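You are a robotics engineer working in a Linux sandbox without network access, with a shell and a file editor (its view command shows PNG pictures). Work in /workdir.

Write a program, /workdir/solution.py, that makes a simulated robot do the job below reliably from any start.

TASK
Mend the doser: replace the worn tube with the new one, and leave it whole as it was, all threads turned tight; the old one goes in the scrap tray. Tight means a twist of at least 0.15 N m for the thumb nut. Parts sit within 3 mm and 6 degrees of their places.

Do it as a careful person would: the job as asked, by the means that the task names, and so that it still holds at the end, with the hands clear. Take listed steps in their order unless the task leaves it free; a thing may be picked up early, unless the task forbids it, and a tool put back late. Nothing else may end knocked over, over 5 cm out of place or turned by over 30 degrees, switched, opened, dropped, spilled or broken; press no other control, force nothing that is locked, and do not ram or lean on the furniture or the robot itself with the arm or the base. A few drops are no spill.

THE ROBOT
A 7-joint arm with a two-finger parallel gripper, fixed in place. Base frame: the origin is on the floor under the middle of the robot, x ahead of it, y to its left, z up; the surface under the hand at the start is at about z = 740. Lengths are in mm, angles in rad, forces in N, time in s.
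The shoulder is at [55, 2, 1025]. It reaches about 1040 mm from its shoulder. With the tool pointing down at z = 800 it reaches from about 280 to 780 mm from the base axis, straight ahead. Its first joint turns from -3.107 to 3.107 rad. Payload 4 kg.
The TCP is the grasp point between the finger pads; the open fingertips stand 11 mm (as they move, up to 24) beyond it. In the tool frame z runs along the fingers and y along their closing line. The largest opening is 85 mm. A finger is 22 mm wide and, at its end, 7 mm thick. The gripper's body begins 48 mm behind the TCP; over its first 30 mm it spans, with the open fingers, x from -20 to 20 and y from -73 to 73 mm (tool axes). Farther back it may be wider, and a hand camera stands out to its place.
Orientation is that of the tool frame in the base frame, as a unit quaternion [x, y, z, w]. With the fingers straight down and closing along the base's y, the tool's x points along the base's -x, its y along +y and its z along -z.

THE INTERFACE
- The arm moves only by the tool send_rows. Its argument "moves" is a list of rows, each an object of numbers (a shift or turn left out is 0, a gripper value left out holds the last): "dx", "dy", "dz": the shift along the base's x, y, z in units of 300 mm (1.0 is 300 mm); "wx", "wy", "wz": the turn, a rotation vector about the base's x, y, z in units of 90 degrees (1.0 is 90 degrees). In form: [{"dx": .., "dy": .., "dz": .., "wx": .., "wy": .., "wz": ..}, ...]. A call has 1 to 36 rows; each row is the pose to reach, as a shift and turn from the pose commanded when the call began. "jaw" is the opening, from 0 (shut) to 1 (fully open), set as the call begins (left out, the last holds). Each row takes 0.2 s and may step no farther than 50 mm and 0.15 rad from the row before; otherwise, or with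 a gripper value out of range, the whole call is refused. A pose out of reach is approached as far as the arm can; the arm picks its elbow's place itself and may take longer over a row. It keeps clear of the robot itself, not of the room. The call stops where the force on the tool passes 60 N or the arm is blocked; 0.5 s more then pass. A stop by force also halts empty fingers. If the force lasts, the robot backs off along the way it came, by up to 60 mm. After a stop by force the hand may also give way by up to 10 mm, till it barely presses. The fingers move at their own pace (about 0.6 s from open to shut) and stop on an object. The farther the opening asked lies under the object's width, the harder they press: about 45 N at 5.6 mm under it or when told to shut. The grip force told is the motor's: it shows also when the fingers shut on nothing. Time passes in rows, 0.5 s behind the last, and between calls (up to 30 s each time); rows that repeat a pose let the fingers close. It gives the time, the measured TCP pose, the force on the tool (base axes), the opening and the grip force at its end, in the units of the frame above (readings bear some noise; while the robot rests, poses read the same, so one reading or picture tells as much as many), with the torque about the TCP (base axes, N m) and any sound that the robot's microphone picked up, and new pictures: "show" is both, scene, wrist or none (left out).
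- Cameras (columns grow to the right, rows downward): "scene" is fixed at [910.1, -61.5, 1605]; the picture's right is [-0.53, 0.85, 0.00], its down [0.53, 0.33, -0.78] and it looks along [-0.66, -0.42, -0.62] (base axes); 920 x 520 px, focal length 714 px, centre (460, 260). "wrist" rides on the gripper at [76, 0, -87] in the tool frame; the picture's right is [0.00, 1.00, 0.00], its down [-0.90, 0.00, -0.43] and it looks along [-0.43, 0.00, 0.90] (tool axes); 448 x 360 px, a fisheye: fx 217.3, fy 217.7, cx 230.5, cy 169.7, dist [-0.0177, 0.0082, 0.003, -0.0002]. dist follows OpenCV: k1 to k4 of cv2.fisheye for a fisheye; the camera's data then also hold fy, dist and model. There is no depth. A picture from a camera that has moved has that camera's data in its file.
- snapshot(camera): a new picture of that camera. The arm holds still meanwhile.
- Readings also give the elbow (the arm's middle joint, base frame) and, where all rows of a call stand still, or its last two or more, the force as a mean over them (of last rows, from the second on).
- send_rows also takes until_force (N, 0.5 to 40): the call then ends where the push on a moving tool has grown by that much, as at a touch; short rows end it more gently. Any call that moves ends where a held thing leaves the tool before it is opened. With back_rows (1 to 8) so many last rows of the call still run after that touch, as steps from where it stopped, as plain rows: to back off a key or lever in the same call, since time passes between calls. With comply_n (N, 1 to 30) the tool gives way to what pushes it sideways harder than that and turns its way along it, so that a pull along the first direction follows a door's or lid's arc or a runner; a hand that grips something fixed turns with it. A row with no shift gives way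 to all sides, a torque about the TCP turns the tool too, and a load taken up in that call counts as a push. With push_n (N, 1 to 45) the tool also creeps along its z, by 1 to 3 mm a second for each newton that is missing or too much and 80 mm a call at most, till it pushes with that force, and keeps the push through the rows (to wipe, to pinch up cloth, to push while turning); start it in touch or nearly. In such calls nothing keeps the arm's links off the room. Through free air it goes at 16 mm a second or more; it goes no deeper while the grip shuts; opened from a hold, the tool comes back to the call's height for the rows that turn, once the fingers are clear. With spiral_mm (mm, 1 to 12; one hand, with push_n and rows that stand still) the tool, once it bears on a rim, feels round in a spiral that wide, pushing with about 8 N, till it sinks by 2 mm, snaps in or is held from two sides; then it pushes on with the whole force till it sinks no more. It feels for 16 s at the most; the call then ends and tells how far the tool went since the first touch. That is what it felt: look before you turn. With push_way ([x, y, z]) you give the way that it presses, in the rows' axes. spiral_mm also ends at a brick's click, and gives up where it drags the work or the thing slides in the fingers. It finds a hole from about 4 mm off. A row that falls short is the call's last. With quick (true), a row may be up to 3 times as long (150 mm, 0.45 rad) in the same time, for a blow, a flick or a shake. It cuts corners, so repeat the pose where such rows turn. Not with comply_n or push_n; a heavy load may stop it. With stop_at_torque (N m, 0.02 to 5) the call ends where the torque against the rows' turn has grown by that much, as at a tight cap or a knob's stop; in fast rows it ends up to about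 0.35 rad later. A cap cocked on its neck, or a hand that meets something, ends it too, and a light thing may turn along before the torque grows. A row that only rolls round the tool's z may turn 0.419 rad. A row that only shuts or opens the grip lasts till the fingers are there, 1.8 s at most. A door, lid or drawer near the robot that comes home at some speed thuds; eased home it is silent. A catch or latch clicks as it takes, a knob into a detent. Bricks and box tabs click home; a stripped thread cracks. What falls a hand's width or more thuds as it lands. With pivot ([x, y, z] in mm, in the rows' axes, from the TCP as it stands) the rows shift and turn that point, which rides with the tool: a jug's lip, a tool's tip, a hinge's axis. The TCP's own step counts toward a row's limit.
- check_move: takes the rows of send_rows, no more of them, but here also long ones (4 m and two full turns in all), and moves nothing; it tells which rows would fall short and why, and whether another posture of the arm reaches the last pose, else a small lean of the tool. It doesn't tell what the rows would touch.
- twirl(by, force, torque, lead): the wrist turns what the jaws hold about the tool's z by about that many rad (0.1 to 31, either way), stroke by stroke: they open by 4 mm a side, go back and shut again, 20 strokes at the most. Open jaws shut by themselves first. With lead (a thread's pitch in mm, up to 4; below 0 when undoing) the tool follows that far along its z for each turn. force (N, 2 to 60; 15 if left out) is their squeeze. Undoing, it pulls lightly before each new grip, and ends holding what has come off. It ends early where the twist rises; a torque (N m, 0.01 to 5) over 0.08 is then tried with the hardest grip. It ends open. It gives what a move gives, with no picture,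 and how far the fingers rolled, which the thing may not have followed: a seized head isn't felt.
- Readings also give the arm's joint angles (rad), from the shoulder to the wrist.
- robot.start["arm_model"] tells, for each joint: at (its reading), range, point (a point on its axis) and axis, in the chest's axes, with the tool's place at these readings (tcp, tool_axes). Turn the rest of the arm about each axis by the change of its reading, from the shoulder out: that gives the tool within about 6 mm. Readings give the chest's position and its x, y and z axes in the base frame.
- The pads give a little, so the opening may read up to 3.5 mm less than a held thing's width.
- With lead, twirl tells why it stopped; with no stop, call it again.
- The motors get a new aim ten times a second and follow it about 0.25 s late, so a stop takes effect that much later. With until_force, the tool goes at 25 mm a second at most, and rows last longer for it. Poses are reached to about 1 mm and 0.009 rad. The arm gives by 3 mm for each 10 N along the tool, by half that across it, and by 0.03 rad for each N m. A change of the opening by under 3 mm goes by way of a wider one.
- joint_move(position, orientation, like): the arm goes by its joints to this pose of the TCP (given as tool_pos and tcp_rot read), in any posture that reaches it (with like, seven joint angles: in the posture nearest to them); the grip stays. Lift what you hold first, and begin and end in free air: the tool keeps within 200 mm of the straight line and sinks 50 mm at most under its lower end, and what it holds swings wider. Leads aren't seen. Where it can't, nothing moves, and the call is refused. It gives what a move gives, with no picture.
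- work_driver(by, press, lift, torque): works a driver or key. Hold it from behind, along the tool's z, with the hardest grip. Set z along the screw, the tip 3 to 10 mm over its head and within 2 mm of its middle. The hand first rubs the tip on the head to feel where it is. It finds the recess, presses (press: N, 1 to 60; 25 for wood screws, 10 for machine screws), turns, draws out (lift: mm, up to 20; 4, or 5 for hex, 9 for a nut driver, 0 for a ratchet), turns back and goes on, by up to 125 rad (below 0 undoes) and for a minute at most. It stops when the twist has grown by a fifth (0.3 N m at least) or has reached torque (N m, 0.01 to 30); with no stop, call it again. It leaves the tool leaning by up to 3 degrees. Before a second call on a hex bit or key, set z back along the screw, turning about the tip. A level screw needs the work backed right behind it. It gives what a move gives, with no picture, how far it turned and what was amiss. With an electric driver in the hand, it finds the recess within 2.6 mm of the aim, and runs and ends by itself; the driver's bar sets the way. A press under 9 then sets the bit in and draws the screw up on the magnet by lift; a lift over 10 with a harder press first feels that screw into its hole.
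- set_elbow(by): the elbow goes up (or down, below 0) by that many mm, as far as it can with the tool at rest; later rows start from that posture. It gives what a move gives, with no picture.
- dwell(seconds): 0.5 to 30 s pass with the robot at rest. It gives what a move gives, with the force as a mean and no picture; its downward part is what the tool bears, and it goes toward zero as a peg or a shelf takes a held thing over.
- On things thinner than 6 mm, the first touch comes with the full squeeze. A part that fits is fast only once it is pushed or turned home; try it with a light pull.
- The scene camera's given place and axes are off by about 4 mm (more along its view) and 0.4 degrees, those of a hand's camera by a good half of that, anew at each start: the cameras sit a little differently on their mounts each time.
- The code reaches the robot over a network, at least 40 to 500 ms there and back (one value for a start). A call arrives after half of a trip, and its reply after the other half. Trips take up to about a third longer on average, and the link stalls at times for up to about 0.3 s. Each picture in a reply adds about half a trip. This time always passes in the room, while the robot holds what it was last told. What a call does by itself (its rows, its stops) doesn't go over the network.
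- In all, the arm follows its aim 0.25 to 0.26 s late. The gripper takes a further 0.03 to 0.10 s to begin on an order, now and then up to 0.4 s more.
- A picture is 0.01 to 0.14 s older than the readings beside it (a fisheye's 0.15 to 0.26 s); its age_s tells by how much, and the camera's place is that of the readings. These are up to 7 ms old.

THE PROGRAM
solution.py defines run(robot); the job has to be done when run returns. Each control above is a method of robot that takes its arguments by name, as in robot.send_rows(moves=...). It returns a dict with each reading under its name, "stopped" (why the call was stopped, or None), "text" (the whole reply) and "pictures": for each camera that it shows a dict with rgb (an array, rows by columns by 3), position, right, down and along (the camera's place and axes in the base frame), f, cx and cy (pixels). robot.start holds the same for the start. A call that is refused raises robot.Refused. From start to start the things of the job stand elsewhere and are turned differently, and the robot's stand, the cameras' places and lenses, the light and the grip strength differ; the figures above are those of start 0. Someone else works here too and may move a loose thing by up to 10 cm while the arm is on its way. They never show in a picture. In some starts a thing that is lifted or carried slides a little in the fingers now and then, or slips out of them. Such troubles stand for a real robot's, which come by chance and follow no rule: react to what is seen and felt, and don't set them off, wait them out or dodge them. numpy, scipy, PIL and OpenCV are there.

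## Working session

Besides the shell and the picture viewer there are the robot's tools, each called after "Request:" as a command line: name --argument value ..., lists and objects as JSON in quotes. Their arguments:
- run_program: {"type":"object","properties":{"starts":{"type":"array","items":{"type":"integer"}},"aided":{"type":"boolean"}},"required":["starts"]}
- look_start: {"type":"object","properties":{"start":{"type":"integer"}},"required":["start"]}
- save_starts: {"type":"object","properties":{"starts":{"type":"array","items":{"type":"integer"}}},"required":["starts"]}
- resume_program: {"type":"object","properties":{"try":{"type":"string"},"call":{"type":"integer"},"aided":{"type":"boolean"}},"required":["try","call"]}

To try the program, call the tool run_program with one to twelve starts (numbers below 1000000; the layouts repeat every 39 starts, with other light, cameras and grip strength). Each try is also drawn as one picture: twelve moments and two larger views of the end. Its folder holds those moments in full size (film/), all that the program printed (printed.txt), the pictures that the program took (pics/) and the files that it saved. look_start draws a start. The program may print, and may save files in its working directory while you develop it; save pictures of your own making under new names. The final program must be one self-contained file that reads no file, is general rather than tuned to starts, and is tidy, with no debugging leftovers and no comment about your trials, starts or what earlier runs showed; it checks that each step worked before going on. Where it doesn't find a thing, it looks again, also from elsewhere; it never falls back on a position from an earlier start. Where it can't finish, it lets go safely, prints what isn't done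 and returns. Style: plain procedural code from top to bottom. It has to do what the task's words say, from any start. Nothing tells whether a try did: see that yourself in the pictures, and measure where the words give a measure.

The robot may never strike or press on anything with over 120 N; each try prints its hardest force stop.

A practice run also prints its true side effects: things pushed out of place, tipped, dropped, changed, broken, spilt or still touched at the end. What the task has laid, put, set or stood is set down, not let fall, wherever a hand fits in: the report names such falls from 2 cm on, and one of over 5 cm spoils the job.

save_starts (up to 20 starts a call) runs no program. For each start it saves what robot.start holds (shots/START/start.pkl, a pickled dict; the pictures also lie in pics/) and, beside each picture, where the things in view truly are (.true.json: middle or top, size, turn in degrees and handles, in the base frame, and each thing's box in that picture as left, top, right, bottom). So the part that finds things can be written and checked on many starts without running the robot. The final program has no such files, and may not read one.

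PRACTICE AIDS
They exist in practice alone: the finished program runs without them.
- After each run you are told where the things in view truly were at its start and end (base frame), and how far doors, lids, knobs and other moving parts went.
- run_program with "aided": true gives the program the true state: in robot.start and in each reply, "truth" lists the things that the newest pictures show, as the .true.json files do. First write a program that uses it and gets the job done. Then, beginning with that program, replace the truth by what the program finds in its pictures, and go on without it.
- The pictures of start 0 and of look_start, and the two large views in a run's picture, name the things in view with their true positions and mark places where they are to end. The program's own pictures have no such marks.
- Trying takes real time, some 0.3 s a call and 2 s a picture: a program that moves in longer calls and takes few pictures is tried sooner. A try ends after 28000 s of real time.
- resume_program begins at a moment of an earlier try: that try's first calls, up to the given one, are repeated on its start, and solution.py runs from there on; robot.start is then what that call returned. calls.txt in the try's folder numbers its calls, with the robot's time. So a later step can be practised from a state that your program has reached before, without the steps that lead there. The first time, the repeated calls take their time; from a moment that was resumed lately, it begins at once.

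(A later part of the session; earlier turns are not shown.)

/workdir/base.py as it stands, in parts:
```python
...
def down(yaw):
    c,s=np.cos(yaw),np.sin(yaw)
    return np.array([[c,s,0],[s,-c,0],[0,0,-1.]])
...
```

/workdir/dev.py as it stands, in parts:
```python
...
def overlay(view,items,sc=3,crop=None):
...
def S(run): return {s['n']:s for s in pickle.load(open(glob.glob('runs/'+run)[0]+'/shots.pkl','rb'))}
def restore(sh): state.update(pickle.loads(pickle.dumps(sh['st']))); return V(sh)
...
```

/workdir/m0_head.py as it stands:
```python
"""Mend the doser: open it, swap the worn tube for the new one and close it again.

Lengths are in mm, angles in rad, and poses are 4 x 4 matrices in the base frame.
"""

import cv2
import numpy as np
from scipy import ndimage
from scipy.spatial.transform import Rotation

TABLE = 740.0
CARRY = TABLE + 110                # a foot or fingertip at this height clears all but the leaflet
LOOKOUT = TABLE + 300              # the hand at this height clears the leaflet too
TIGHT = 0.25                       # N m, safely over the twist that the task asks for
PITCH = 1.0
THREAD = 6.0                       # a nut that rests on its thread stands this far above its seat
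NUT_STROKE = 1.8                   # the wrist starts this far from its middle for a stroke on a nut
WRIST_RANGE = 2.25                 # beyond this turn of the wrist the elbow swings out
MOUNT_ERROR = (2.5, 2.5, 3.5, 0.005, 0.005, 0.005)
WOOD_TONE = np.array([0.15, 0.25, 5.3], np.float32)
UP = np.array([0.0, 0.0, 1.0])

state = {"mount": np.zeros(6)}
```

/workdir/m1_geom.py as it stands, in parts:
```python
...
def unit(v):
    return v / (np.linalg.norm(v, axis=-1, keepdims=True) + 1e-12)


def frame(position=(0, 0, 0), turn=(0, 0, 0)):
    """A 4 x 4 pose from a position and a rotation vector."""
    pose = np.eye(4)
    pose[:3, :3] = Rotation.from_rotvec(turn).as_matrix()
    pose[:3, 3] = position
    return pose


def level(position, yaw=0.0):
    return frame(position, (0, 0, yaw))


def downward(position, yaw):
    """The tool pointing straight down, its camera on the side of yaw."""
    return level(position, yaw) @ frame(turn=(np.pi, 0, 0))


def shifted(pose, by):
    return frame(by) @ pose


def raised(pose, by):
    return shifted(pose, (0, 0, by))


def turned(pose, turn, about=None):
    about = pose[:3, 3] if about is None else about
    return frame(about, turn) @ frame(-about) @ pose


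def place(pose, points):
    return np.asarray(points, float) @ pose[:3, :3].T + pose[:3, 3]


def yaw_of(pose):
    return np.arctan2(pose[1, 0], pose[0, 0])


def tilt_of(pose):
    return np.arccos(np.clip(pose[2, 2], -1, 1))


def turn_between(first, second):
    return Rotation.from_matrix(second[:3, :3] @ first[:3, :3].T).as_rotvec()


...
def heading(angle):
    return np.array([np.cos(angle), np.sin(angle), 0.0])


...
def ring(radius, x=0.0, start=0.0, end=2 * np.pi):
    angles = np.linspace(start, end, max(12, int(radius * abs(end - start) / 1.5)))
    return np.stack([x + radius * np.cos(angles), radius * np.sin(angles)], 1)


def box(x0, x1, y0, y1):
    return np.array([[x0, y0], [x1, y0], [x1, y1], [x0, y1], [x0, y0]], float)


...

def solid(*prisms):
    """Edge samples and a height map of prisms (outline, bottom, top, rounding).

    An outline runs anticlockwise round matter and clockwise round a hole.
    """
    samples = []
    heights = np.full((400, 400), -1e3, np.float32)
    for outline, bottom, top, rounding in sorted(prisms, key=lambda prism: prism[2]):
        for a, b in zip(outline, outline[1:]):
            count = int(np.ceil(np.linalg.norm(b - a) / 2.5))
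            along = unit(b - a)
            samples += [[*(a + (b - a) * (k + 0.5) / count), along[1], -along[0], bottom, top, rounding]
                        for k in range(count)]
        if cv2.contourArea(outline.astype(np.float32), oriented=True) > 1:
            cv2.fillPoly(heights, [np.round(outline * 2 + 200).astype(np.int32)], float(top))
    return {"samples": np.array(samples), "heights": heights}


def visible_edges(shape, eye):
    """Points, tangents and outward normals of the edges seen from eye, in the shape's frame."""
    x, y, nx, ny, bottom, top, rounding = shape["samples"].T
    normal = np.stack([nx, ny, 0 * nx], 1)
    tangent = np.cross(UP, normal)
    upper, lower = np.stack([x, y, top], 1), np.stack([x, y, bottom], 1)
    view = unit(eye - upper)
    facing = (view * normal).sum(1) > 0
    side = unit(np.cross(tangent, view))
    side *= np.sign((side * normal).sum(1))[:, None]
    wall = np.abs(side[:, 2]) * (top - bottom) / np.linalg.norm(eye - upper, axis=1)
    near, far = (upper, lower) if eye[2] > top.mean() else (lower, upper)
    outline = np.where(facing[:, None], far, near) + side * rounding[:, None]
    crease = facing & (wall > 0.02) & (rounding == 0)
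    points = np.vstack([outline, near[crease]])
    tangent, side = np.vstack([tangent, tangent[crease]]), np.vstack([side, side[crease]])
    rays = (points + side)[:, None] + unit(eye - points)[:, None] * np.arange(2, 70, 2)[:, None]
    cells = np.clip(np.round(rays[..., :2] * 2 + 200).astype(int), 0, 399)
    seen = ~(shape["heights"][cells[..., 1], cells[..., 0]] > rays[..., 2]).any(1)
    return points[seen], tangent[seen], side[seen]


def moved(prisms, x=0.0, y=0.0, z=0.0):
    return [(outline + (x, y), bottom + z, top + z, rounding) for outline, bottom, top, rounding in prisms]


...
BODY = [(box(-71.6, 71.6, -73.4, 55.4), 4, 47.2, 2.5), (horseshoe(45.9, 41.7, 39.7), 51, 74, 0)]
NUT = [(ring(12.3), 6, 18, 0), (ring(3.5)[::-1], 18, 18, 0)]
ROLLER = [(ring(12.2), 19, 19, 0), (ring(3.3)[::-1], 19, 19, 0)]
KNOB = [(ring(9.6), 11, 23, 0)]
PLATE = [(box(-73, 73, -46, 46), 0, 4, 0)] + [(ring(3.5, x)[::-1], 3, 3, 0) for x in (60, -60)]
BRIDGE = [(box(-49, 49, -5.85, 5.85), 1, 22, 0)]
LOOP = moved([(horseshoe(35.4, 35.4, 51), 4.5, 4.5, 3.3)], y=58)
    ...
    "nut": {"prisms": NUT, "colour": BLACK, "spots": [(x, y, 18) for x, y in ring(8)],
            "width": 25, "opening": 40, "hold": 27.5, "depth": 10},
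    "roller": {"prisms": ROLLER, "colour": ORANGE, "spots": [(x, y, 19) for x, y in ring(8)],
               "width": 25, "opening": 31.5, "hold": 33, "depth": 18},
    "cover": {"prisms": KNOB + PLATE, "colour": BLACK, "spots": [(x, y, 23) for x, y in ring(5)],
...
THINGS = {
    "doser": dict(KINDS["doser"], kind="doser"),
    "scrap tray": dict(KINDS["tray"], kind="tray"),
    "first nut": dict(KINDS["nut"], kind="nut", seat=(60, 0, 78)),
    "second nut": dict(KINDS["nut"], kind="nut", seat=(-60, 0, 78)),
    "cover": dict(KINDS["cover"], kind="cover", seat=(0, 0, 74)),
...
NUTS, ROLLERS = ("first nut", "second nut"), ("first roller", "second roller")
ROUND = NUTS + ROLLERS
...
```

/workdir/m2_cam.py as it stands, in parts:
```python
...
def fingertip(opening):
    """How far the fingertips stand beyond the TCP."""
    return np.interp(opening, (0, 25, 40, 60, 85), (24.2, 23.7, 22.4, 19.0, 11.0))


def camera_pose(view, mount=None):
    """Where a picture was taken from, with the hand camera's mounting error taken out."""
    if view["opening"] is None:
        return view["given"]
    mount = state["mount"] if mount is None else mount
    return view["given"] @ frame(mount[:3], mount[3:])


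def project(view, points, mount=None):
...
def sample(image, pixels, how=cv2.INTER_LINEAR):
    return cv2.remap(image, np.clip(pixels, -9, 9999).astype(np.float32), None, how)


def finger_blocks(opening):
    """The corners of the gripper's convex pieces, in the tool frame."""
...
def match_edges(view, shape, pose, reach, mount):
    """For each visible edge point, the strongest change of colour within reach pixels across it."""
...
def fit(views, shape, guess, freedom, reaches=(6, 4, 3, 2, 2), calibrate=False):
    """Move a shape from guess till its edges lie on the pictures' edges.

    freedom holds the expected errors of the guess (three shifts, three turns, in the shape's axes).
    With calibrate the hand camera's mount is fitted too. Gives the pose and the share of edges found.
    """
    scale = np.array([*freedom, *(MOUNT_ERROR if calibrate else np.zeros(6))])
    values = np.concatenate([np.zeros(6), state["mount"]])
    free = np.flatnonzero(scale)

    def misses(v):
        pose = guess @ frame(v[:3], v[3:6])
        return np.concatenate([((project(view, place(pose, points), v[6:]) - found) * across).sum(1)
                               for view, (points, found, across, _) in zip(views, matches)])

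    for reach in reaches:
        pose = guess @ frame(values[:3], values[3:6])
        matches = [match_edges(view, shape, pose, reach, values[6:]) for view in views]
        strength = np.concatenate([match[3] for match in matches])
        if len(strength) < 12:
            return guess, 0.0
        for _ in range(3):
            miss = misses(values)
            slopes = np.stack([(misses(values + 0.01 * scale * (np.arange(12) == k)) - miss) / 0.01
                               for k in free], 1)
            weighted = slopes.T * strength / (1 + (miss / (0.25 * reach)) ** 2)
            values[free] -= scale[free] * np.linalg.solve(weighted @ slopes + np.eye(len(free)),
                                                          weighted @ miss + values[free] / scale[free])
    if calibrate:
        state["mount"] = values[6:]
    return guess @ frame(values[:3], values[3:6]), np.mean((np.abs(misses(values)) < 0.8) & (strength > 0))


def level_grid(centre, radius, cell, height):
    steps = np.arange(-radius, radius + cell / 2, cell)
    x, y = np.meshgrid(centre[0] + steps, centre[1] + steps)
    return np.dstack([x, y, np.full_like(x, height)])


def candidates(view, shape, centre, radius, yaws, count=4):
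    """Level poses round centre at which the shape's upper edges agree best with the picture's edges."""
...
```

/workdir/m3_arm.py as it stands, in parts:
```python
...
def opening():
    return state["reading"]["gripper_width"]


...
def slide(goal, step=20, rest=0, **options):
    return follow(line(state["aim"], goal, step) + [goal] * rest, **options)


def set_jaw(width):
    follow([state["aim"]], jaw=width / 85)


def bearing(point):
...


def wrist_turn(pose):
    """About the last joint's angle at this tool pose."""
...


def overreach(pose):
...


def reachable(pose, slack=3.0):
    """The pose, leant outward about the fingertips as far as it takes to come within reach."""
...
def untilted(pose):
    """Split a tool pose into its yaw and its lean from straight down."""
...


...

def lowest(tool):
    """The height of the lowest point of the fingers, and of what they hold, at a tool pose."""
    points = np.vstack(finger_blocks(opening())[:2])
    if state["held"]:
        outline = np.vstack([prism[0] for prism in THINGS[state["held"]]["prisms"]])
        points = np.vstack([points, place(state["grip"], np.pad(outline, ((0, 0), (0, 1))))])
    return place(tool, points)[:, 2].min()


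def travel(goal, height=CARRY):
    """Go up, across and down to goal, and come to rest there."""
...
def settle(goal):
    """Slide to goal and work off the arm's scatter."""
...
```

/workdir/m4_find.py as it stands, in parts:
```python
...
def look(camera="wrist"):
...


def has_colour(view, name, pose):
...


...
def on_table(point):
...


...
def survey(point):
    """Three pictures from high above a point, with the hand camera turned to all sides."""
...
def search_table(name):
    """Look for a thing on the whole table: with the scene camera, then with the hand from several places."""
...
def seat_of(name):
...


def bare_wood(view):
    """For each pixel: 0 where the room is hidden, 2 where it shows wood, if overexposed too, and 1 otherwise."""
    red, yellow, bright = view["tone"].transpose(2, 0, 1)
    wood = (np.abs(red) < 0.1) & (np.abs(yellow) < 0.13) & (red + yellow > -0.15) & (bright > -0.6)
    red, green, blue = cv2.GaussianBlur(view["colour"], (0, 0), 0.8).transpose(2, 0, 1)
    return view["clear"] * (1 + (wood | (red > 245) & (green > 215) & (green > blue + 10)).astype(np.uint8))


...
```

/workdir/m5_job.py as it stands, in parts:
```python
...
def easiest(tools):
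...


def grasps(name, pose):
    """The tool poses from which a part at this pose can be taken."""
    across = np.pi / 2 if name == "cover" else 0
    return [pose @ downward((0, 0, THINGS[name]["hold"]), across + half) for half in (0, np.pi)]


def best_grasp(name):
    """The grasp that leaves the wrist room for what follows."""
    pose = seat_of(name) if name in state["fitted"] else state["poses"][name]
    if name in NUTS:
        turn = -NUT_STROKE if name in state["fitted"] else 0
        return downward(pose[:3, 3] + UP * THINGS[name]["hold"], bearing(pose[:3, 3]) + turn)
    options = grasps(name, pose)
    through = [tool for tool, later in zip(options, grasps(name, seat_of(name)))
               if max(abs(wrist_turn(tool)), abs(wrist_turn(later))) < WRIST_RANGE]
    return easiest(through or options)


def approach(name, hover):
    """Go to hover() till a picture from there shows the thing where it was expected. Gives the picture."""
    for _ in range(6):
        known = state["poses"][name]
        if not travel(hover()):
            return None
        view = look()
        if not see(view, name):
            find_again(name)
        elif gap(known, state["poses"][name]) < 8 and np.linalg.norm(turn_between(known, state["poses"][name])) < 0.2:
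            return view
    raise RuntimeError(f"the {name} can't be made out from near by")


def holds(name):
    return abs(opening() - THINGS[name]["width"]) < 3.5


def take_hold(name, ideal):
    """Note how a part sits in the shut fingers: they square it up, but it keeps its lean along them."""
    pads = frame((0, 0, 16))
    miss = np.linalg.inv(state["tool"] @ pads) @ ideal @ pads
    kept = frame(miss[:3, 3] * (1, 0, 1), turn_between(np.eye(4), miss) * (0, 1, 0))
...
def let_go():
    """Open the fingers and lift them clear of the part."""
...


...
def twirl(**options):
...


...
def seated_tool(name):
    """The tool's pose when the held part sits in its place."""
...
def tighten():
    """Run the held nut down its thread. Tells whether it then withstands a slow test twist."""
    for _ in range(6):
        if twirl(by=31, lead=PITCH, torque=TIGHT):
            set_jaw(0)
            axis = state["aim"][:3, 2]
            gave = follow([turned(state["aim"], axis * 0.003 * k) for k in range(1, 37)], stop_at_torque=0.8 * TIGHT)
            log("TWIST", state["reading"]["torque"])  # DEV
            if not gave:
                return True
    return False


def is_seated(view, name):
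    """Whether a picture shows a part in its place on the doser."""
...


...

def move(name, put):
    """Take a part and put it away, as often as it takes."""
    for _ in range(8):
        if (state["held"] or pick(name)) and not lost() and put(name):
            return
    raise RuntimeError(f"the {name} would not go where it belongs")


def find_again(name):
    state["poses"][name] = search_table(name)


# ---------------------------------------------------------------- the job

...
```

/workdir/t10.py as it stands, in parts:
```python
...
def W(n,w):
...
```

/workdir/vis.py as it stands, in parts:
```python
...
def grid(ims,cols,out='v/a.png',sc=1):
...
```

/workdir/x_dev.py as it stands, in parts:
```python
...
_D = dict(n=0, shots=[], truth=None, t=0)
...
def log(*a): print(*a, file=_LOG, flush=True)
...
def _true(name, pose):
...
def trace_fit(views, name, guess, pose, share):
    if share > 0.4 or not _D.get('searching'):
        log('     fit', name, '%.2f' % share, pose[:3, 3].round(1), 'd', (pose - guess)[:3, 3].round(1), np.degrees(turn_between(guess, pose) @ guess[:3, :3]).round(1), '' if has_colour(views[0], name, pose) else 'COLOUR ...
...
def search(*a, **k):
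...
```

View /workdir/v/a.png

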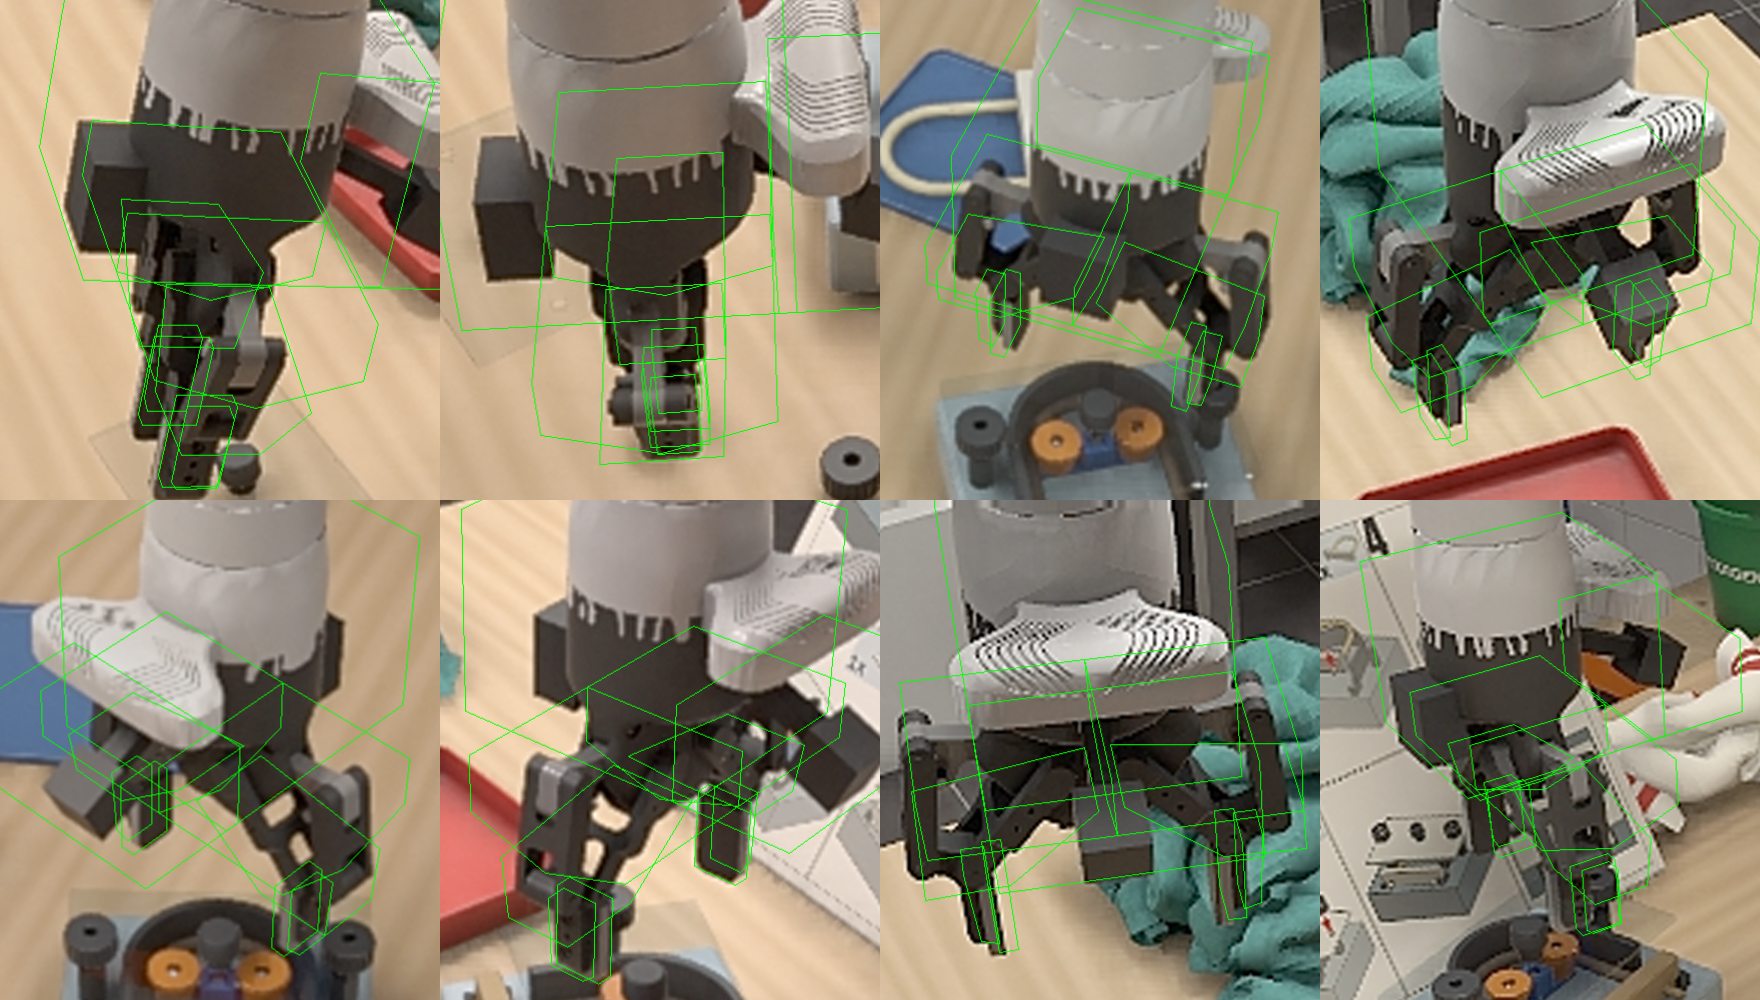

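```bash
cd /workdir && cp m*.py x_dev.py bak/ && python3 - <<'E'
def sub(f,*pairs):
    s=open(f).read()
    for a,b in zip(pairs[::2],pairs[1::2]):
        assert s.count(a)==1,(f,a,s.count(a)); s=s.replace(a,b)
    open(f,'w').write(s)
open('ed.py','w').write('''def sub(f,*pairs):
    s=open(f).read()
    for a,b in zip(pairs[::2],pairs[1::2]):
        assert s.count(a)==1,(f,a,s.count(a)); s=s.replace(a,b)
    open(f,'w').write(s)
def put(f,text):
    """replace top-level functions by name"""
    import re
    s=open(f).read()
    for fn in re.split(r'\\n\\n\\n(?=def )',text.strip('\\n')):
        name=re.match(r'def (\\w+)',fn).group(1)
        m=re.search(r'^def %s\\(.*?(?=\\n\\n\\n|\\n*\\Z)'%name,s,re.S|re.M)
        if m: s=s[:m.start()]+fn+s[m.end():]; at=m.start()+len(fn)
        else: s=s[:at]+'\\n\\n\\n'+fn+s[at:]; at+=3+len(fn)
    open(f,'w').write(s)
''')
from ed import *
put('m1_geom.py','''
def solid(*prisms):
    """Edge samples, and maps of the bottom and top, of prisms (outline, bottom, top, rounding).

    An outline runs anticlockwise round matter and clockwise round a hole.
    """
    samples = []
    bottoms, tops = np.full((400, 400), 1e3), np.full((400, 400), -1e3)
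    for outline, bottom, top, rounding in prisms:
        for a, b in zip(outline, outline[1:]):
            count = int(np.ceil(np.linalg.norm(b - a) / 2.5))
            along = unit(b - a)
            samples += [[*(a + (b - a) * (k + 0.5) / count), along[1], -along[0], bottom, top, rounding]
                        for k in range(count)]
        if cv2.contourArea(outline.astype(np.float32), oriented=True) > 1:
            inside = cv2.fillPoly(np.zeros((400, 400), np.uint8), [np.round(outline * 2 + 200).astype(np.int32)], 1) > 0
            bottoms[inside], tops[inside] = np.minimum(bottoms[inside], bottom), np.maximum(tops[inside], top)
    return {"samples": np.array(samples), "bottoms": bottoms, "tops": tops}


def cells_of(points):
    """Where points in a shape's frame lie in its maps."""
    cells = np.clip(np.round(points[..., :2] * 2 + 200).astype(int), 0, 399)
    return cells[..., 1], cells[..., 0]


def visible_edges(shape, eye):
    """Points, tangents and outward normals of the edges seen from eye, in the shape's frame."""
    x, y, nx, ny, bottom, top, rounding = shape["samples"].T
    normal = np.stack([nx, ny, 0 * nx], 1)
    tangent = np.cross(UP, normal)
    upper, lower = np.stack([x, y, top], 1), np.stack([x, y, bottom], 1)
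    view = unit(eye - upper)
    facing = (view * normal).sum(1) > 0
    side = unit(np.cross(tangent, view))
    side *= np.sign((side * normal).sum(1))[:, None]
    wall = np.abs(side[:, 2]) * (top - bottom) / np.linalg.norm(eye - upper, axis=1)
    above = (eye[2] > (bottom + top) / 2)[:, None]
    near, far = np.where(above, upper, lower), np.where(above, lower, upper)
    outline = np.where(facing[:, None], far, near) + side * rounding[:, None]
    crease = facing & (wall > 0.02) & (rounding == 0)
    flanks = np.flatnonzero((facing[1:] != facing[:-1]) & ((normal[1:] * normal[:-1]).sum(1) > 0.9))
    flanks = np.array([(x[k], y[k], z, *UP, *normal[k]) for k in flanks
                       for z in np.arange(bottom[k] + 1, top[k], 2)]).reshape(-1, 9)
    points, tangent, side = np.hsplit(np.vstack([np.hstack([outline, tangent, side]),
                                                 np.hstack([near, tangent, side])[crease], flanks]), 3)
    starts = points + unit(side * (1, 1, 0))
    rays = starts[:, None] + unit(eye - points)[:, None] * np.arange(1, 70, 2)[:, None]
    cells, heights = cells_of(rays[:, 1:]), np.stack([rays[:, 1:, 2], rays[:, :-1, 2]])
    seen = ~((shape["tops"][cells] > heights.min(0)) & (shape["bottoms"][cells] < heights.max(0))).any(1)
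    return points[seen], tangent[seen], side[seen]


def shape_of(name):
    """A thing's shape; the doser's includes the opaque parts that are on it now."""
    prisms = list(THINGS[name]["prisms"])
    if name == "doser":
        for part in sorted(state["fitted"]):
            prisms += moved(KNOB if part == "cover" else THINGS[part]["prisms"], *THINGS[part]["seat"])
    return solid(*prisms)


def corners(name):
    return np.array([(x, y, z) for outline, bottom, top, _ in THINGS[name]["prisms"]
                     for x, y in outline for z in (bottom, top)])


def underside(name, pose):
    return place(pose, corners(name))[:, 2].min()


def stood(name, point, tilt, toward):
    """A round part resting on a point, with its top tilted toward a bearing."""
    pose = level(point, toward) @ frame(turn=(0, tilt, 0)) @ frame((0, 0, -10))
    return raised(pose, point[2] - underside(name, pose))
''')
sub('m1_geom.py',
"NUT = [(ring(12.3), 6, 18, 0), (ring(3.5)[::-1], 18, 18, 0)]","NUT = [(ring(12.3), 6, 18, 0), (ring(7), 0, 6, 0)] + [(ring(3.5)[::-1], z, z, 0) for z in (0, 18)]",
"ROLLER = [(ring(12.2), 19, 19, 0), (ring(3.3)[::-1], 19, 19, 0)]","ROLLER = [(ring(12.2), 19, 19, 0), (ring(8.5), 0, 16, 0)] + [(ring(3.3)[::-1], z, z, 0) for z in (0, 19)]",
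'"hold": 33,','"hold": 31,',
"BRIDGE = [(box(-49, 49, -5.85, 5.85), 1, 22, 0)]","BRIDGE = [(box(-49, 49, -5.85, 5.85), 0.5, 22, 0)]")
sub('m2_cam.py',"(three shifts, three turns, in the shape's axes)","(three shifts and three turns)",
'''    def misses(v):
        pose = guess @ frame(v[:3], v[3:6])
''','''    def posed(v):
        return shifted(turned(guess, v[3:6]), v[:3])

    def misses(v):
        pose = posed(v)
''','''        pose = guess @ frame(values[:3], values[3:6])
        matches = [match_edges(view, shape, pose, reach''','''        matches = [match_edges(view, shape, posed(values), reach''',
"return guess @ frame(values[:3], values[3:6]),","return posed(values),")
put('m3_arm.py','''
def lowest(tool):
    """The height of the lowest point of the fingers, and of what they hold, at a tool pose."""
    fingers = place(tool, np.vstack(finger_blocks(opening())[:2]))[:, 2].min()
    return min(fingers, underside(state["held"], tool @ state["grip"])) if state["held"] else fingers
''')
E
cat > t14.py <<'E'
from t10 import *
ims=[]
for n,w,name in[(126,25,'first roller'),(131,31,'first roller'),(60,40,'first nut')]:
    v=W(n,w); t=v['tool']; q,sh=fit([v],shape_of(name),level((*t[:2,3],t[2,3]-36.7 if w==25 else 740)),(3,3,0,0,0,0)); print(sh); ims.append(overlay(v,[(shape_of(name),q)],6,(400,400)))
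s=S('015_start206'); W_=[x for x in s.values() if x['n']>=84 and x['pic'].get('model')]
for x in W_[:1]+W_[-1:]:
    v=restore(x); q,sh=fit([v],shape_of('first roller'),stood('first roller',np.array((358,-190,740.)),np.pi,0),(3,3,0,0,0,0)); print(sh,q[:3,3]); ims.append(overlay(v,[(shape_of('first roller'),q)],10,(400,400)))
grid(ims,5)
E
python3 t14.py
```

```text
[ 0.88111571 -0.09789445 -1.24582415 -0.00201066  0.00269575  0.00263102] [  55.53165239 -653.07089428  740.        ] 0.7320205479452054
0.7878787878787878
0.9012345679012346
0.9555555555555556
0.9310344827586207 [ 358.21951291 -190.65593371  759.        ]
0.7964601769911505 [ 358.99201189 -190.59355308  759.        ]
```

View /workdir/v/a.png

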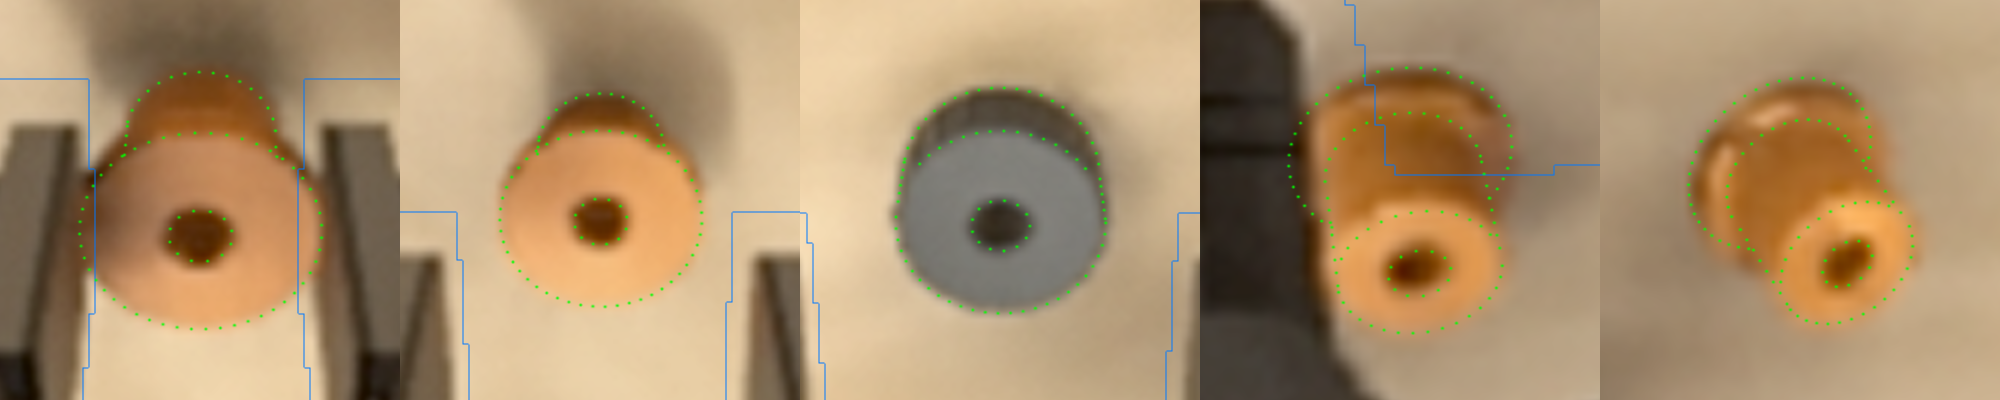

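```bash
cd /workdir && python3 - <<'E'
from ed import *
sub('m1_geom.py','"hold": 27.5, "depth": 10}','"hold": 27.5, "depth": 10, "lying": 1.57}','"hold": 31, "depth": 18}','"hold": 31, "depth": 18, "lying": 1.35}')
put('m4_find.py','''
def confirm(views, name, guess, freedom=None, reaches=(5, 3, 2, 2)):
    """The thing's pose close to guess and the share of its edges that show; no share if its colour is wrong."""
    if freedom is None:
        freedom = (4, 4, 0, 0, 0, 0.1)
        if THINGS[name]["kind"] == "tube" and camera_pose(views[0])[2, 3] < LOOKOUT:
            freedom = (4, 4, 3, 0.02, 0.02, 0.1)
    pose, share = fit(views, shape_of(name), guess, freedom, reaches)
    trace_fit(views, name, guess, pose, share)  # DEV
    return pose, share * any(has_colour(view, name, pose) for view in views)


def likeliest(results):
    return max(results, key=lambda result: result[1], default=(None, 0))


def search(view, name, centre, radius):
    """The pose of a large thing that lies level within radius of centre, or None."""
    yaws = np.radians(np.arange(0, 180 if name in ("scrap tray", "cover") else 360, 6))
    pose, share = likeliest(confirm([view], name, guess)
                            for guess in candidates(view, shape_of(name), centre, radius, yaws, 12)
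                            if has_colour(view, name, guess) and overreach(reachable(downward(guess[:3, 3], 0))) < 0)
    if share < (0.45 if name in ("doser", "cover", "scrap tray") else 0.66):
        return None
    if name == "cover" and pose[:3, 0] @ state["poses"][name][:3, 0] < 0:
        pose = turned(pose, UP * np.pi)
    return pose


def see(view, name):
    """Update a thing's pose from a picture; it may have been moved. Tells whether it shows."""
    known = state["poses"][name]
    pose, share = confirm([view], name, known)
    if share < (0.5 if name in ("doser", "cover", "scrap tray", "worn tube") else 0.62):
        pose = None if name in ROUND else search(view, name, known[:3, 3], 150)
    if pose is not None:
        state["poses"][name] = pose
    return pose is not None
''')
s=open('m4_find.py').read()
s=s[:s.index('def bare_wood')]+'''def side_views(point):
    """Two pictures of a place, taken from the doser's side of it."""
    toward = state["poses"]["doser"][:3, 3] - point
    views = []
    for yaw in sorted(bearing(point) + np.linspace(-2.1, 2.1, 5), key=lambda yaw: -heading(yaw) @ toward)[:2]:
        travel(downward(on_table(point) + heading(yaw) * 20 + UP * (CARRY - TABLE + 20), yaw))
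        views.append(look())
    return views


def patches(views, name):
    """Places on the table or the doser where the pictures agree on a small patch of a part's colour."""
    low, high = THINGS[name]["colour"]
    masks = [view["clear"] * (1 + np.all((view["tone"] > low) & (view["tone"] < high), axis=2).astype(np.uint8))
             for view in views]
    known = [seat_of(part) if part in state["fitted"] else state["poses"][part]
             for part in (*ROUND, "cover") if part != name and THINGS[part]["colour"] == (low, high)]
    found = []
    for floor, radius in ((0, 600), (50, 75), (78, 75)):
        grid = level_grid(state["poses"]["doser"][:3, 3], radius, 3, TABLE + floor + 13)
        seen = np.array([sample(mask, project(view, grid), cv2.INTER_NEAREST) for view, mask in zip(views, masks)])
        hits = (seen == 2).sum(0)
        agreed = (hits >= 2) * (hits / np.maximum((seen > 0).sum(0), 1)) ** 2
        score = ndimage.gaussian_filter(agreed, 2) - ndimage.gaussian_filter(agreed, 7)
        for cell in zip(*np.nonzero((score == ndimage.maximum_filter(score, 7)) & (score > 0.2))):
            spot = downward(grid[cell] - UP * 13, 0)
            if all(np.linalg.norm((spot - pose)[:3, 3]) > 17 for pose in known) and overreach(reachable(spot)) < 0:
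                found.append((score[cell], spot[:3, 3]))
    log("patches", [(round(s, 2), *p.round()) for s, p in sorted(found, key=lambda r: -r[0])[:6]])  # DEV
    return [point for _, point in sorted(found, key=lambda result: -result[0])]


def best_stance(views, name, point):
    """How a round part lies at a point: upright, on its head or on its side. Gives its pose and share of edges."""
    guesses = [stood(name, point, tilt, 0) for tilt in (0, np.pi)]
    guesses += [stood(name, point, THINGS[name]["lying"], toward) for toward in np.radians(np.arange(0, 360, 30))]
    return likeliest(confirm(views, name, guess, (4, 4, 3, 0.1, 0.1, 0.3), (7, 5, 3, 2, 2)) for guess in guesses)


def find_round(views, name):
    for point in patches(views, name)[:4]:
        pose, share = best_stance(side_views(point), name, point)
        if share > 0.7:
            return pose
    return None


def find_flat(views, name, centre):
    """The pose of a large thing near centre: level on the table, or else lying or leaning on something."""
    for view in views:
        if (pose := search(view, name, centre, 260)) is not None:
            pose, share = confirm(views, name, pose, (4, 4, 6, 0.1, 0.1, 0.1), (8, 5, 3, 2, 2))
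            if share > 0.55:
                return pose
    found = []
    leans = [np.zeros(3)] + [heading(way) * tilt for way in np.radians(np.arange(0, 360, 45)) for tilt in (0.35, 0.7)]
    for middle in centre + np.outer((25, 55, 85), UP):
        for lean in leans:
            leant = dict(views[1], given=turned(views[1]["given"], -lean, middle))
            if (pose := search(leant, name, middle, 110)) is not None:
                found.append(confirm(views, name, turned(pose, lean, middle), (8, 8, 15, 0.2, 0.2, 0.1), (9, 6, 4, 3, 2, 2)))
    pose, share = likeliest(found)
    return pose if share > 0.5 else None


def find_again(name):
    """Look from above for a thing that is not where it was: round that place first, then to both sides."""
    centre = on_table(state["poses"][name][:3, 3])
    aside = np.cross(UP, heading(bearing(centre)))
    if not state["held"]:
        set_jaw(85)
    for shift in (0, 220, -220):
        views = survey(centre + aside * shift)
        if name in ROUND:
            pose = find_round(views + [look("scene")], name)
        elif "seat" in THINGS[name]:
            pose = find_flat(views, name, centre)
        else:
            pose = search_table(name)
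        if pose is not None:
            state["poses"][name] = pose
            return
    if name in ROUND:
        raise RuntimeError(f"the {name} is nowhere to be seen")
    state["poses"][name] = search_table(name)


# ---------------------------------------------------------------- room on the table


def surfaces(view):
    """For each pixel: 0 where the room is hidden, 1 for wood, 2 for a tray's strong colour and 3 for the rest."""
    red, yellow, bright = view["tone"].transpose(2, 0, 1)
    wood = (np.abs(red) < 0.1) & (np.abs(yellow) < 0.13) & (red + yellow > -0.15) & (bright > -0.6)
    tray = (red > 0.3) | (red + yellow < -0.9)
    red, green, blue = cv2.GaussianBlur(view["colour"], (0, 0), 0.8).transpose(2, 0, 1)
    overexposed_wood = (red > 245) & (green > 215) & (green > blue + 10)
    return view["clear"] * np.select([wood | overexposed_wood, tray], [1, 2], 3).astype(np.uint8)


def map_table(views, scenes):
    """Keep, for a grid round the doser, the rough height of what stands there and how far the table is bare."""
    doser = state["poses"]["doser"]
    for height in (0, 30, 60, 95):
        grid = level_grid(doser[:3, 3], 540, 6, TABLE + height)
        seen = np.array([sample(surfaces(view), project(view, grid), cv2.INTER_NEAREST) for view in views + scenes])
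        wood, tray, rest = ((seen[:len(views)] == kind).sum(0) for kind in (1, 2, 3))
        if height == 0:
            heights = 4.0 * np.where(wood + tray + rest, wood <= tray + rest, (seen != 1).all(0))
        else:
            heights[(rest >= 2) & (wood + tray == 0)] = height + 15
    state["room"] = ndimage.distance_transform_edt(np.pad(heights == 0, 1))[1:-1, 1:-1] * 6
    heights[(np.abs(place(np.linalg.inv(doser), grid)[..., :2] + (0, 9)) < (97, 90)).all(2)] = 0
    state["grid"], state["heights"] = grid[..., :2], ndimage.maximum_filter(heights, 3)


def skyline(but, margin):
    """The top of all that stands on the table but one part, widened by a margin, in cells of 2 mm."""
    grid = level_grid(state["grid"].mean((0, 1)), 540, 2, TABLE)
    tops = TABLE + state["heights"].repeat(3, 0).repeat(3, 1)[1:-1, 1:-1]
    for name, pose in state["poses"].items():
        if name not in (but, "scrap tray", *state["fitted"]):
            flat = level((*pose[:2, 3], underside(name, pose) * (name != "doser") + TABLE * (name == "doser")), yaw_of(pose))
            tops = np.maximum(tops, flat[2, 3] + shape_of(name)["tops"][cells_of(place(np.linalg.inv(flat), grid))])
    return ndimage.maximum_filter(tops, margin + 1)


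def hand_points(width):
    """Points all over the gripper and its camera, in the tool frame."""
    fittings = [np.array([(x, y, z) for x in xs for y in (-15, 15) for z in (-80, -115)]) for xs in ((40, 96), (-62, -38))]
    shares = np.linspace(0, 0.5, 4)[:, None, None, None]
    points = [(block[:, None] * shares + block * (1 - shares)).reshape(-1, 3) for block in finger_blocks(width) + fittings]
    return np.unique(np.round(np.vstack(points) / 2), axis=0) * 2


def overlap(tops, points):
    """How deep each of these points lies under a skyline."""
    cells = np.clip(np.round((points[:, :2] - state["grid"][0, 0]) / 2).astype(int), 0, len(tops) - 1)
    return np.maximum(tops[cells[:, 1], cells[:, 0]] - points[:, 2], 0)


def footprint(name, pose):
    """The middle and radius of a circle round a thing."""
    middle, radius = cv2.minEnclosingCircle(place(pose, corners(name))[:, :2].astype(np.float32))
    return np.array(middle), radius


def free_spots(name, least=-20):
    """Bare places with room for a part and for the hand, the best and nearest to the doser first."""
    grid, middle = state["grid"], state["grid"].mean((0, 1))
    size = footprint(name, np.eye(4))[1]
    spare = state["room"] - max(size + 10, 62)
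    circles = [footprint(other, pose) for other, pose in state["poses"].items() if other != name]
    if name != "cover" and "cover" in state["fitted"]:
        circles += [footprint("cover", level(kept)) for kept in free_spots("cover")[:1]]
    for centre, radius in circles + state["taken"]:
        spare = np.minimum(spare, np.linalg.norm(grid - centre, axis=2) - radius - size - 20)
    spare = np.minimum(spare, np.linalg.norm(grid - state["poses"]["doser"][:2, 3], axis=2) - 140)
    distance = np.linalg.norm(grid - state["shoulder"][:2], axis=2)
    spare[(distance < 340) | (distance > state["span"] - 50)] = -np.inf
    for share in np.linspace(0.4, 1, 13):
        cells = np.round((grid - middle) * share / 6).astype(int) + len(grid) // 2
        spare -= 10 * (state["heights"][cells[..., 1], cells[..., 0]] > 60)
    merit = np.minimum(spare, 25) + 3 * np.minimum(spare, 0) - 0.15 * np.linalg.norm(grid - middle, axis=2)
    log("spot", name, grid.reshape(-1, 2)[merit.argmax()].round(), "spare", round(spare.flat[merit.argmax()]))  # DEV
    return [on_table(spot) for spot in grid[spare > least][np.argsort(-merit[spare > least])]]


'''
s=s.replace('''            flat = level((*pose[:2, 3], underside(name, pose) * (name != "doser") + TABLE * (name == "doser")), yaw_of(pose))
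            tops = np.maximum(tops, flat[2, 3] + shape_of(name)["tops"][cells_of(place(np.linalg.inv(flat), grid))])''','''            tops = np.maximum(tops, pose[2, 3] + shape_of(name)["tops"][cells_of(place(np.linalg.inv(pose), grid))])''')
open('m4_find.py','w').write(s)

put('m5_job.py','''
def grasps(name, pose):
    """The two tool poses from which a part at this pose can go into or out of the doser."""
    across = np.pi / 2 if name == "cover" else 0
    return [pose @ downward((0, 0, THINGS[name]["hold"]), across + half) for half in (0, np.pi)]


def toppled(name):
    return name in ROUND and tilt_of(state["poses"][name]) > 0.6


def toward(pose):
    """The bearing to which a pose's z axis leans."""
    return np.arctan2(pose[1, 2], pose[0, 2])


def round_grasp(name):
    """The grasp on a loose nut or roller, however it lies, that keeps the hand clearest of other things."""
    pose = state["poses"][name]
    tips = place(pose, (0, 0, 13))
    tips[2] = underside(name, pose) + (5 if toppled(name) else THINGS[name]["hold"] - fingertip(25))
    yaws = bearing(tips) + np.linspace(-2, 2, 11)
    if abs(pose[2, 2]) < np.cos(0.25):
        yaws = toward(pose) + np.array([0, np.pi])
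    tops, points = skyline(name, 2), hand_points(THINGS[name]["opening"])
    options = []
    for yaw, pitch, aside in itertools.product(yaws, (0, -0.25, 0.25, -0.5, 0.5), (0, -5, 5)):
        tool = downward(tips + UP * 9 * abs(pitch), yaw) @ frame((aside, 0, 0), (0, pitch, 0))
        tool = tool @ frame((0, 0, -fingertip(25)))
        failures = sum(np.linalg.norm(turn_between(tool, other)) < 0.45 for other in state["blocked"])
        options.append((tool, -np.sqrt(overlap(tops, place(reachable(tool), points)).sum()) - 16 * abs(pitch)
                        - 0.6 * abs(aside) - 0.6 * wrist_turn(tool) ** 2 - 12 * failures))
    return likeliest(options)[0]


def slanting_grasp(name):
    """The grasp from which a toppled part can be turned a quarter turn toward upright."""
    pose = state["poses"][name]
    pads = place(pose, (0, 0, 14))
    pads[2] = TABLE + (15.5 if name in ROLLERS and tilt_of(pose) > 2.3 else 12.5)
    tool = easiest([downward(pads + UP * 20, toward(pose) + half) for half in (0, np.pi)])
    return turned(tool, np.cross(UP, heading(toward(pose))) * min(tilt_of(pose), np.pi / 2) / 2, pads)


def best_grasp(name):
    """The grasp that leaves the wrist room for what follows."""
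    if name in ROUND and name not in state["fitted"]:
        return round_grasp(name)
    pose = seat_of(name) if name in state["fitted"] else state["poses"][name]
    if name in NUTS:
        return downward(pose[:3, 3] + UP * THINGS[name]["hold"], bearing(pose[:3, 3]) - NUT_STROKE)
    options = grasps(name, pose)
    through = [tool for tool, later in zip(options, grasps(name, seat_of(name)))
               if max(abs(wrist_turn(tool)), abs(wrist_turn(later))) < WRIST_RANGE]
    return easiest(through or options)


def approach(name, hover):
    """Go to hover() till a picture from there shows the thing where it was expected. Gives the picture."""
    width = opening()
    for _ in range(6):
        known = state["poses"][name]
        if not travel(hover()):
            return None
        view = look()
        if not see(view, name):
            find_again(name)
            if not state["held"]:
                set_jaw(width)
        elif np.abs(place(known, corners(name)) - place(state["poses"][name], corners(name))).max() < 10:
            return view
    raise RuntimeError(f"the {name} can't be made out from near by")


def holds():
    return opening() > 8 and state["reading"]["grasp_force"] > 15


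def check_grip(view, freedom=(0.4, 0.4, 4)):
    """Measure the held part's pose in the fingers; it may have slid down. Tells whether it shows there."""
    name = state["held"]
    turns = (0, 0, 0) if name in ROUND else (0.03, 0.03, 0.06)
    pose, share = likeliest(confirm([view], name, raised(view["tool"] @ state["grip"], -slid), freedom + turns)
                            for slid in (0, 5))
    if share > 0.45:
        state["grip"] = np.linalg.inv(view["tool"]) @ pose
    return share > 0.45


def reach_for(name, grasp):
    """Bring the open fingers round a part. Gives the grasp aimed at, or None if something was in the way."""
    def hover():
        tool = grasp(name)
        depth = 0 if fitted else overlap(skyline(name, 2), place(reachable(tool), hand_points(opening()))).max()
        return raised(tool, max(36, depth + 5))

    fitted = name in state["fitted"]
    set_jaw(THINGS[name]["opening"])
    view = approach("doser" if fitted else name, hover)
    ideal = grasp(name)
    if fitted:
        pose, share = confirm([view], name, seat_of(name), (1, 1, 3 * (name in NUTS), 0, 0, 0))
        state["poses"][name] = pose if share > 0.5 and name != "cover" else seat_of(name)
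        ideal = shifted(ideal, (state["poses"][name] - seat_of(name))[:3, 3])
    goal, start = reachable(ideal, slack=6), state["aim"]
    if start[2, 3] < goal[2, 3] + 40 or slide(raised(goal, 21), step=3, until_force=3):
        settle(raised(goal, 21))
        lower(goal[2, 3], step=2)
    if state["tool"][2, 3] < goal[2, 3] + 3.5:
        return ideal
    state["blocked"].append(ideal)
    slide(raised(state["aim"], start[2, 3] - state["aim"][2, 3]), step=10)
    return None


def pick(name, grasp=best_grasp):
    """Take a part from the doser or from where it lies. Tells whether it is held."""
    ideal = reach_for(name, grasp)
    if ideal is None:
        return False
    set_jaw(0)
    take_hold(name, ideal)
    if holds() and name in NUTS and name in state["fitted"]:
        for _ in range(6):
            if twirl(by=-31, lead=-PITCH):
                break
    if not holds():
        set_jaw(THINGS[name]["opening"])
        state["held"] = None
        return False
    check_grip(look(), (2, 2, 0.3))
    state["fitted"].discard(name)
    state["blocked"] = []
    slide(raised(state["aim"], THINGS[name]["depth"] + 4), step=4, until_force=12)
    return not lost()


def lost():
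    """Tells whether the held part has left the fingers; if so, it is looked for."""
    if holds():
        return False
    name, state["held"] = state["held"], None
    state["poses"][name] = state["tool"] @ state["grip"]
    find_again(name)
    return True


def set_down(pose, height=CARRY):
    """Carry the held part at a height and stand it at a pose, by feel. Tells whether it was seen there afterwards."""
    name = state["held"]
    goal = reachable(pose @ np.linalg.inv(state["grip"]), slack=5)
    if travel(raised(goal, height - lowest(goal)), height):
        check_grip(look())
        goal = raised(goal, underside(name, pose) - lowest(goal))
        slide(raised(goal, 12), step=5, until_force=3)
        for _ in range(2):
            if holds() and state["tool"][2, 3] > goal[2, 3] + 2:
                lower(goal[2, 3] - 6, step=1)
    if lost():
        return False
    if state["tool"][2, 3] > goal[2, 3] + 11:
        state["taken"].append(footprint(name, pose))
        return False
    let_go()
    state["poses"][name] = pose
    return see(look(), name)


def park(name):
    """Put the held part on a free place, turned so that it can go straight into the doser from there."""
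    spots = free_spots(name)
    if not spots:
        raise RuntimeError(f"there is no room to put the {name} down")
    tool = level(spots[0]) @ np.linalg.inv(state["grip"])
    sideways = THINGS[name]["kind"] == "tube" or tool[2, 2] > -np.cos(0.1)
    pose = level(spots[0], bearing(spots[0]) + np.copysign(1.5 * sideways, wrist_turn(state["tool"])) - untilted(tool)[0])
    return set_down(shifted(pose, spots[0] - on_table(footprint(name, pose)[0])))


def turning_place(name):
    """A free place, and a direction across the arm in which the hand has room to lean both ways."""
    tops, points = skyline(name, 16), hand_points(THINGS[name]["opening"])
    leant = np.vstack([place(frame(turn=(0, pitch, 0)), points - UP * 20) for pitch in (-0.8, -0.4, 0.4, 0.8)])
    options = []
    for rank, spot in enumerate(free_spots(name)[:2400:8]):
        for way in bearing(spot) + np.copysign((1.2, 1.55, 1.9), wrist_turn(state["tool"])):
            depth = overlap(tops, place(downward(spot + UP * 14, way), leant)).sum()
            reach = max(overreach(downward(spot, way) @ frame(turn=(0, pitch, 0))) for pitch in (-0.9, 0.9))
            options.append(((spot, way), -depth - 0.01 * rank - 100 * max(reach + 15, 0)))
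    if not options:
        raise RuntimeError(f"there is no room to turn the {name} over")
    return likeliest(options)[0]


def stand_up(name):
    """Lay a toppled part on a free place, and turn it upright there by quarter turns."""
    spot, way = turning_place(name)
    tilts = [np.pi - 0.01, THINGS[name]["lying"], 0]
    if tilt_of(state["poses"][name]) < 2.3:
        tilts.pop(0)
    poses = [stood(name, spot, tilts[0], way + half) @ frame(turn=UP * spin)
             for half in (0, np.pi) for spin in np.radians(np.arange(0, 360, 5))]
    upright = downward(spot, way) @ state["grip"]
    if set_down(min(poses, key=lambda pose: np.linalg.norm(turn_between(pose, upright)))):
        for tilt in tilts[1:]:
            if not pick(name, slanting_grasp):
                return
            pose = state["poses"][name]
            pose = turned(pose, np.cross(heading(toward(pose)), UP) * (tilt_of(pose) - tilt))
            if not set_down(raised(pose, TABLE - underside(name, pose)), TABLE + 30):
                return


def insert(name):
    """Lower the held part into its place, feeling round for the way in. Tells whether it got there."""
    depth = THINGS[name]["depth"]
    for attempt in range(12):
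        if attempt % 3 == 0:
            view = approach("doser", lambda: raised(seated_tool(name), depth + 14))
            if view is None or not holds() or not check_grip(view):
                return False
        goal = reachable(seated_tool(name), slack=4)
        home = goal[2, 3] + (THREAD if name in NUTS else 0)
        settle(shifted(goal, heading(2.4 * attempt) * 0.7 * np.sqrt(attempt) + UP * (depth + 4)))
        for force in (3, 6, 10):
            if holds() and state["tool"][2, 3] > home + 1.5:
                lower(home - 4, step=1, force=force)
        log("INSERT", name, attempt, round(state["tool"][2, 3] - home, 1))  # DEV
        if not holds() or state["tool"][2, 3] < home + 2:
            return holds()
        slide(raised(state["aim"], goal[2, 3] + depth + 4 - state["aim"][2, 3]), step=5)
    return False


def awkward(name):
    """Whether a part is held so that it had better be set down and taken anew."""
    tool = seated_tool(name)
    lean = np.pi - tilt_of(tool)
    if name in ROUND:
        return lean > 0.07 or np.linalg.norm(state["grip"][:2, 3]) > 3
    if abs(wrist_turn(tool)) > WRIST_RANGE + 0.1 or overreach(tool) > 10 and lean > 0.03:
        return True
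    return lean > 0.2 and len(free_spots(name, least=0)) > 0


def install(name):
    """Put the held part in its place on the doser. Tells whether it sits there."""
    if awkward(name) or not insert(name):
        if not lost():
            park(name)
        return False
    tight = name not in NUTS or tighten()
    let_go()
    state["fitted"].add(name)
    view = look()
    return tight and see(view, "doser") and is_seated(view, name)


def move(name, put):
    """Take a part and put it away, as often as it takes."""
    for _ in range(12):
        if state["held"] or pick(name):
            if toppled(name):
                stand_up(name)
            elif put(name):
                return
    raise RuntimeError(f"the {name} would not go where it belongs")
''')
sub('m5_job.py','''def find_again(name):
    state["poses"][name] = search_table(name)


''','',"axis * 0.003 * k","axis * 0.006 * k")
sub('m0_head.py','import cv2\n','import itertools\n\nimport cv2\n')
sub('x_dev.py',"def move(name, put):","""_bs = best_stance
def best_stance(views, name, point):
    _D['quiet'] = True; pose, share = _bs(views, name, point); _D['quiet'] = False
    log('   STANCE %.2f' % share, pose[:3, 3].round(), 'tilt %.0f' % np.degrees(tilt_of(pose)), _true(name, pose)); return pose, share
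def move(name, put):""","    if share > 0.4 or not _D.get('searching'):","    if (share > 0.5 or not _D.get('searching')) and not _D.get('quiet'):")
E
grep -n "holds(name)\|free_spot(" m*.py; sed -n '/^def let_go/,/^def reach_for/p;/^def travel/,/^def settle/p' m5_job.py m3_arm.py
```

```text
def let_go():
    """Open the fingers and lift them clear of the part."""
    name, state["held"] = state["held"], None
    state["poses"][name] = state["tool"] @ state["grip"]
    set_jaw(THINGS[name]["opening"])
    slide(raised(state["aim"], 30), step=10)


def reach_for(name, grasp):
def travel(goal, height=CARRY):
    """Go up, across and down to goal, and come to rest there."""
    aim = state["aim"]
    start, end = (reachable(raised(pose, max(0, height - lowest(pose)))) for pose in (aim, goal))
    goal = reachable(goal)
    arrived = follow(line(aim, start, 25) + swing(start, end) + line(end, goal, 25) + [goal])
    if not arrived and not state["held"]:
        raise RuntimeError("the arm was stopped on its way: " + state["reading"]["stopped"])
    return arrived


def settle(goal):
```

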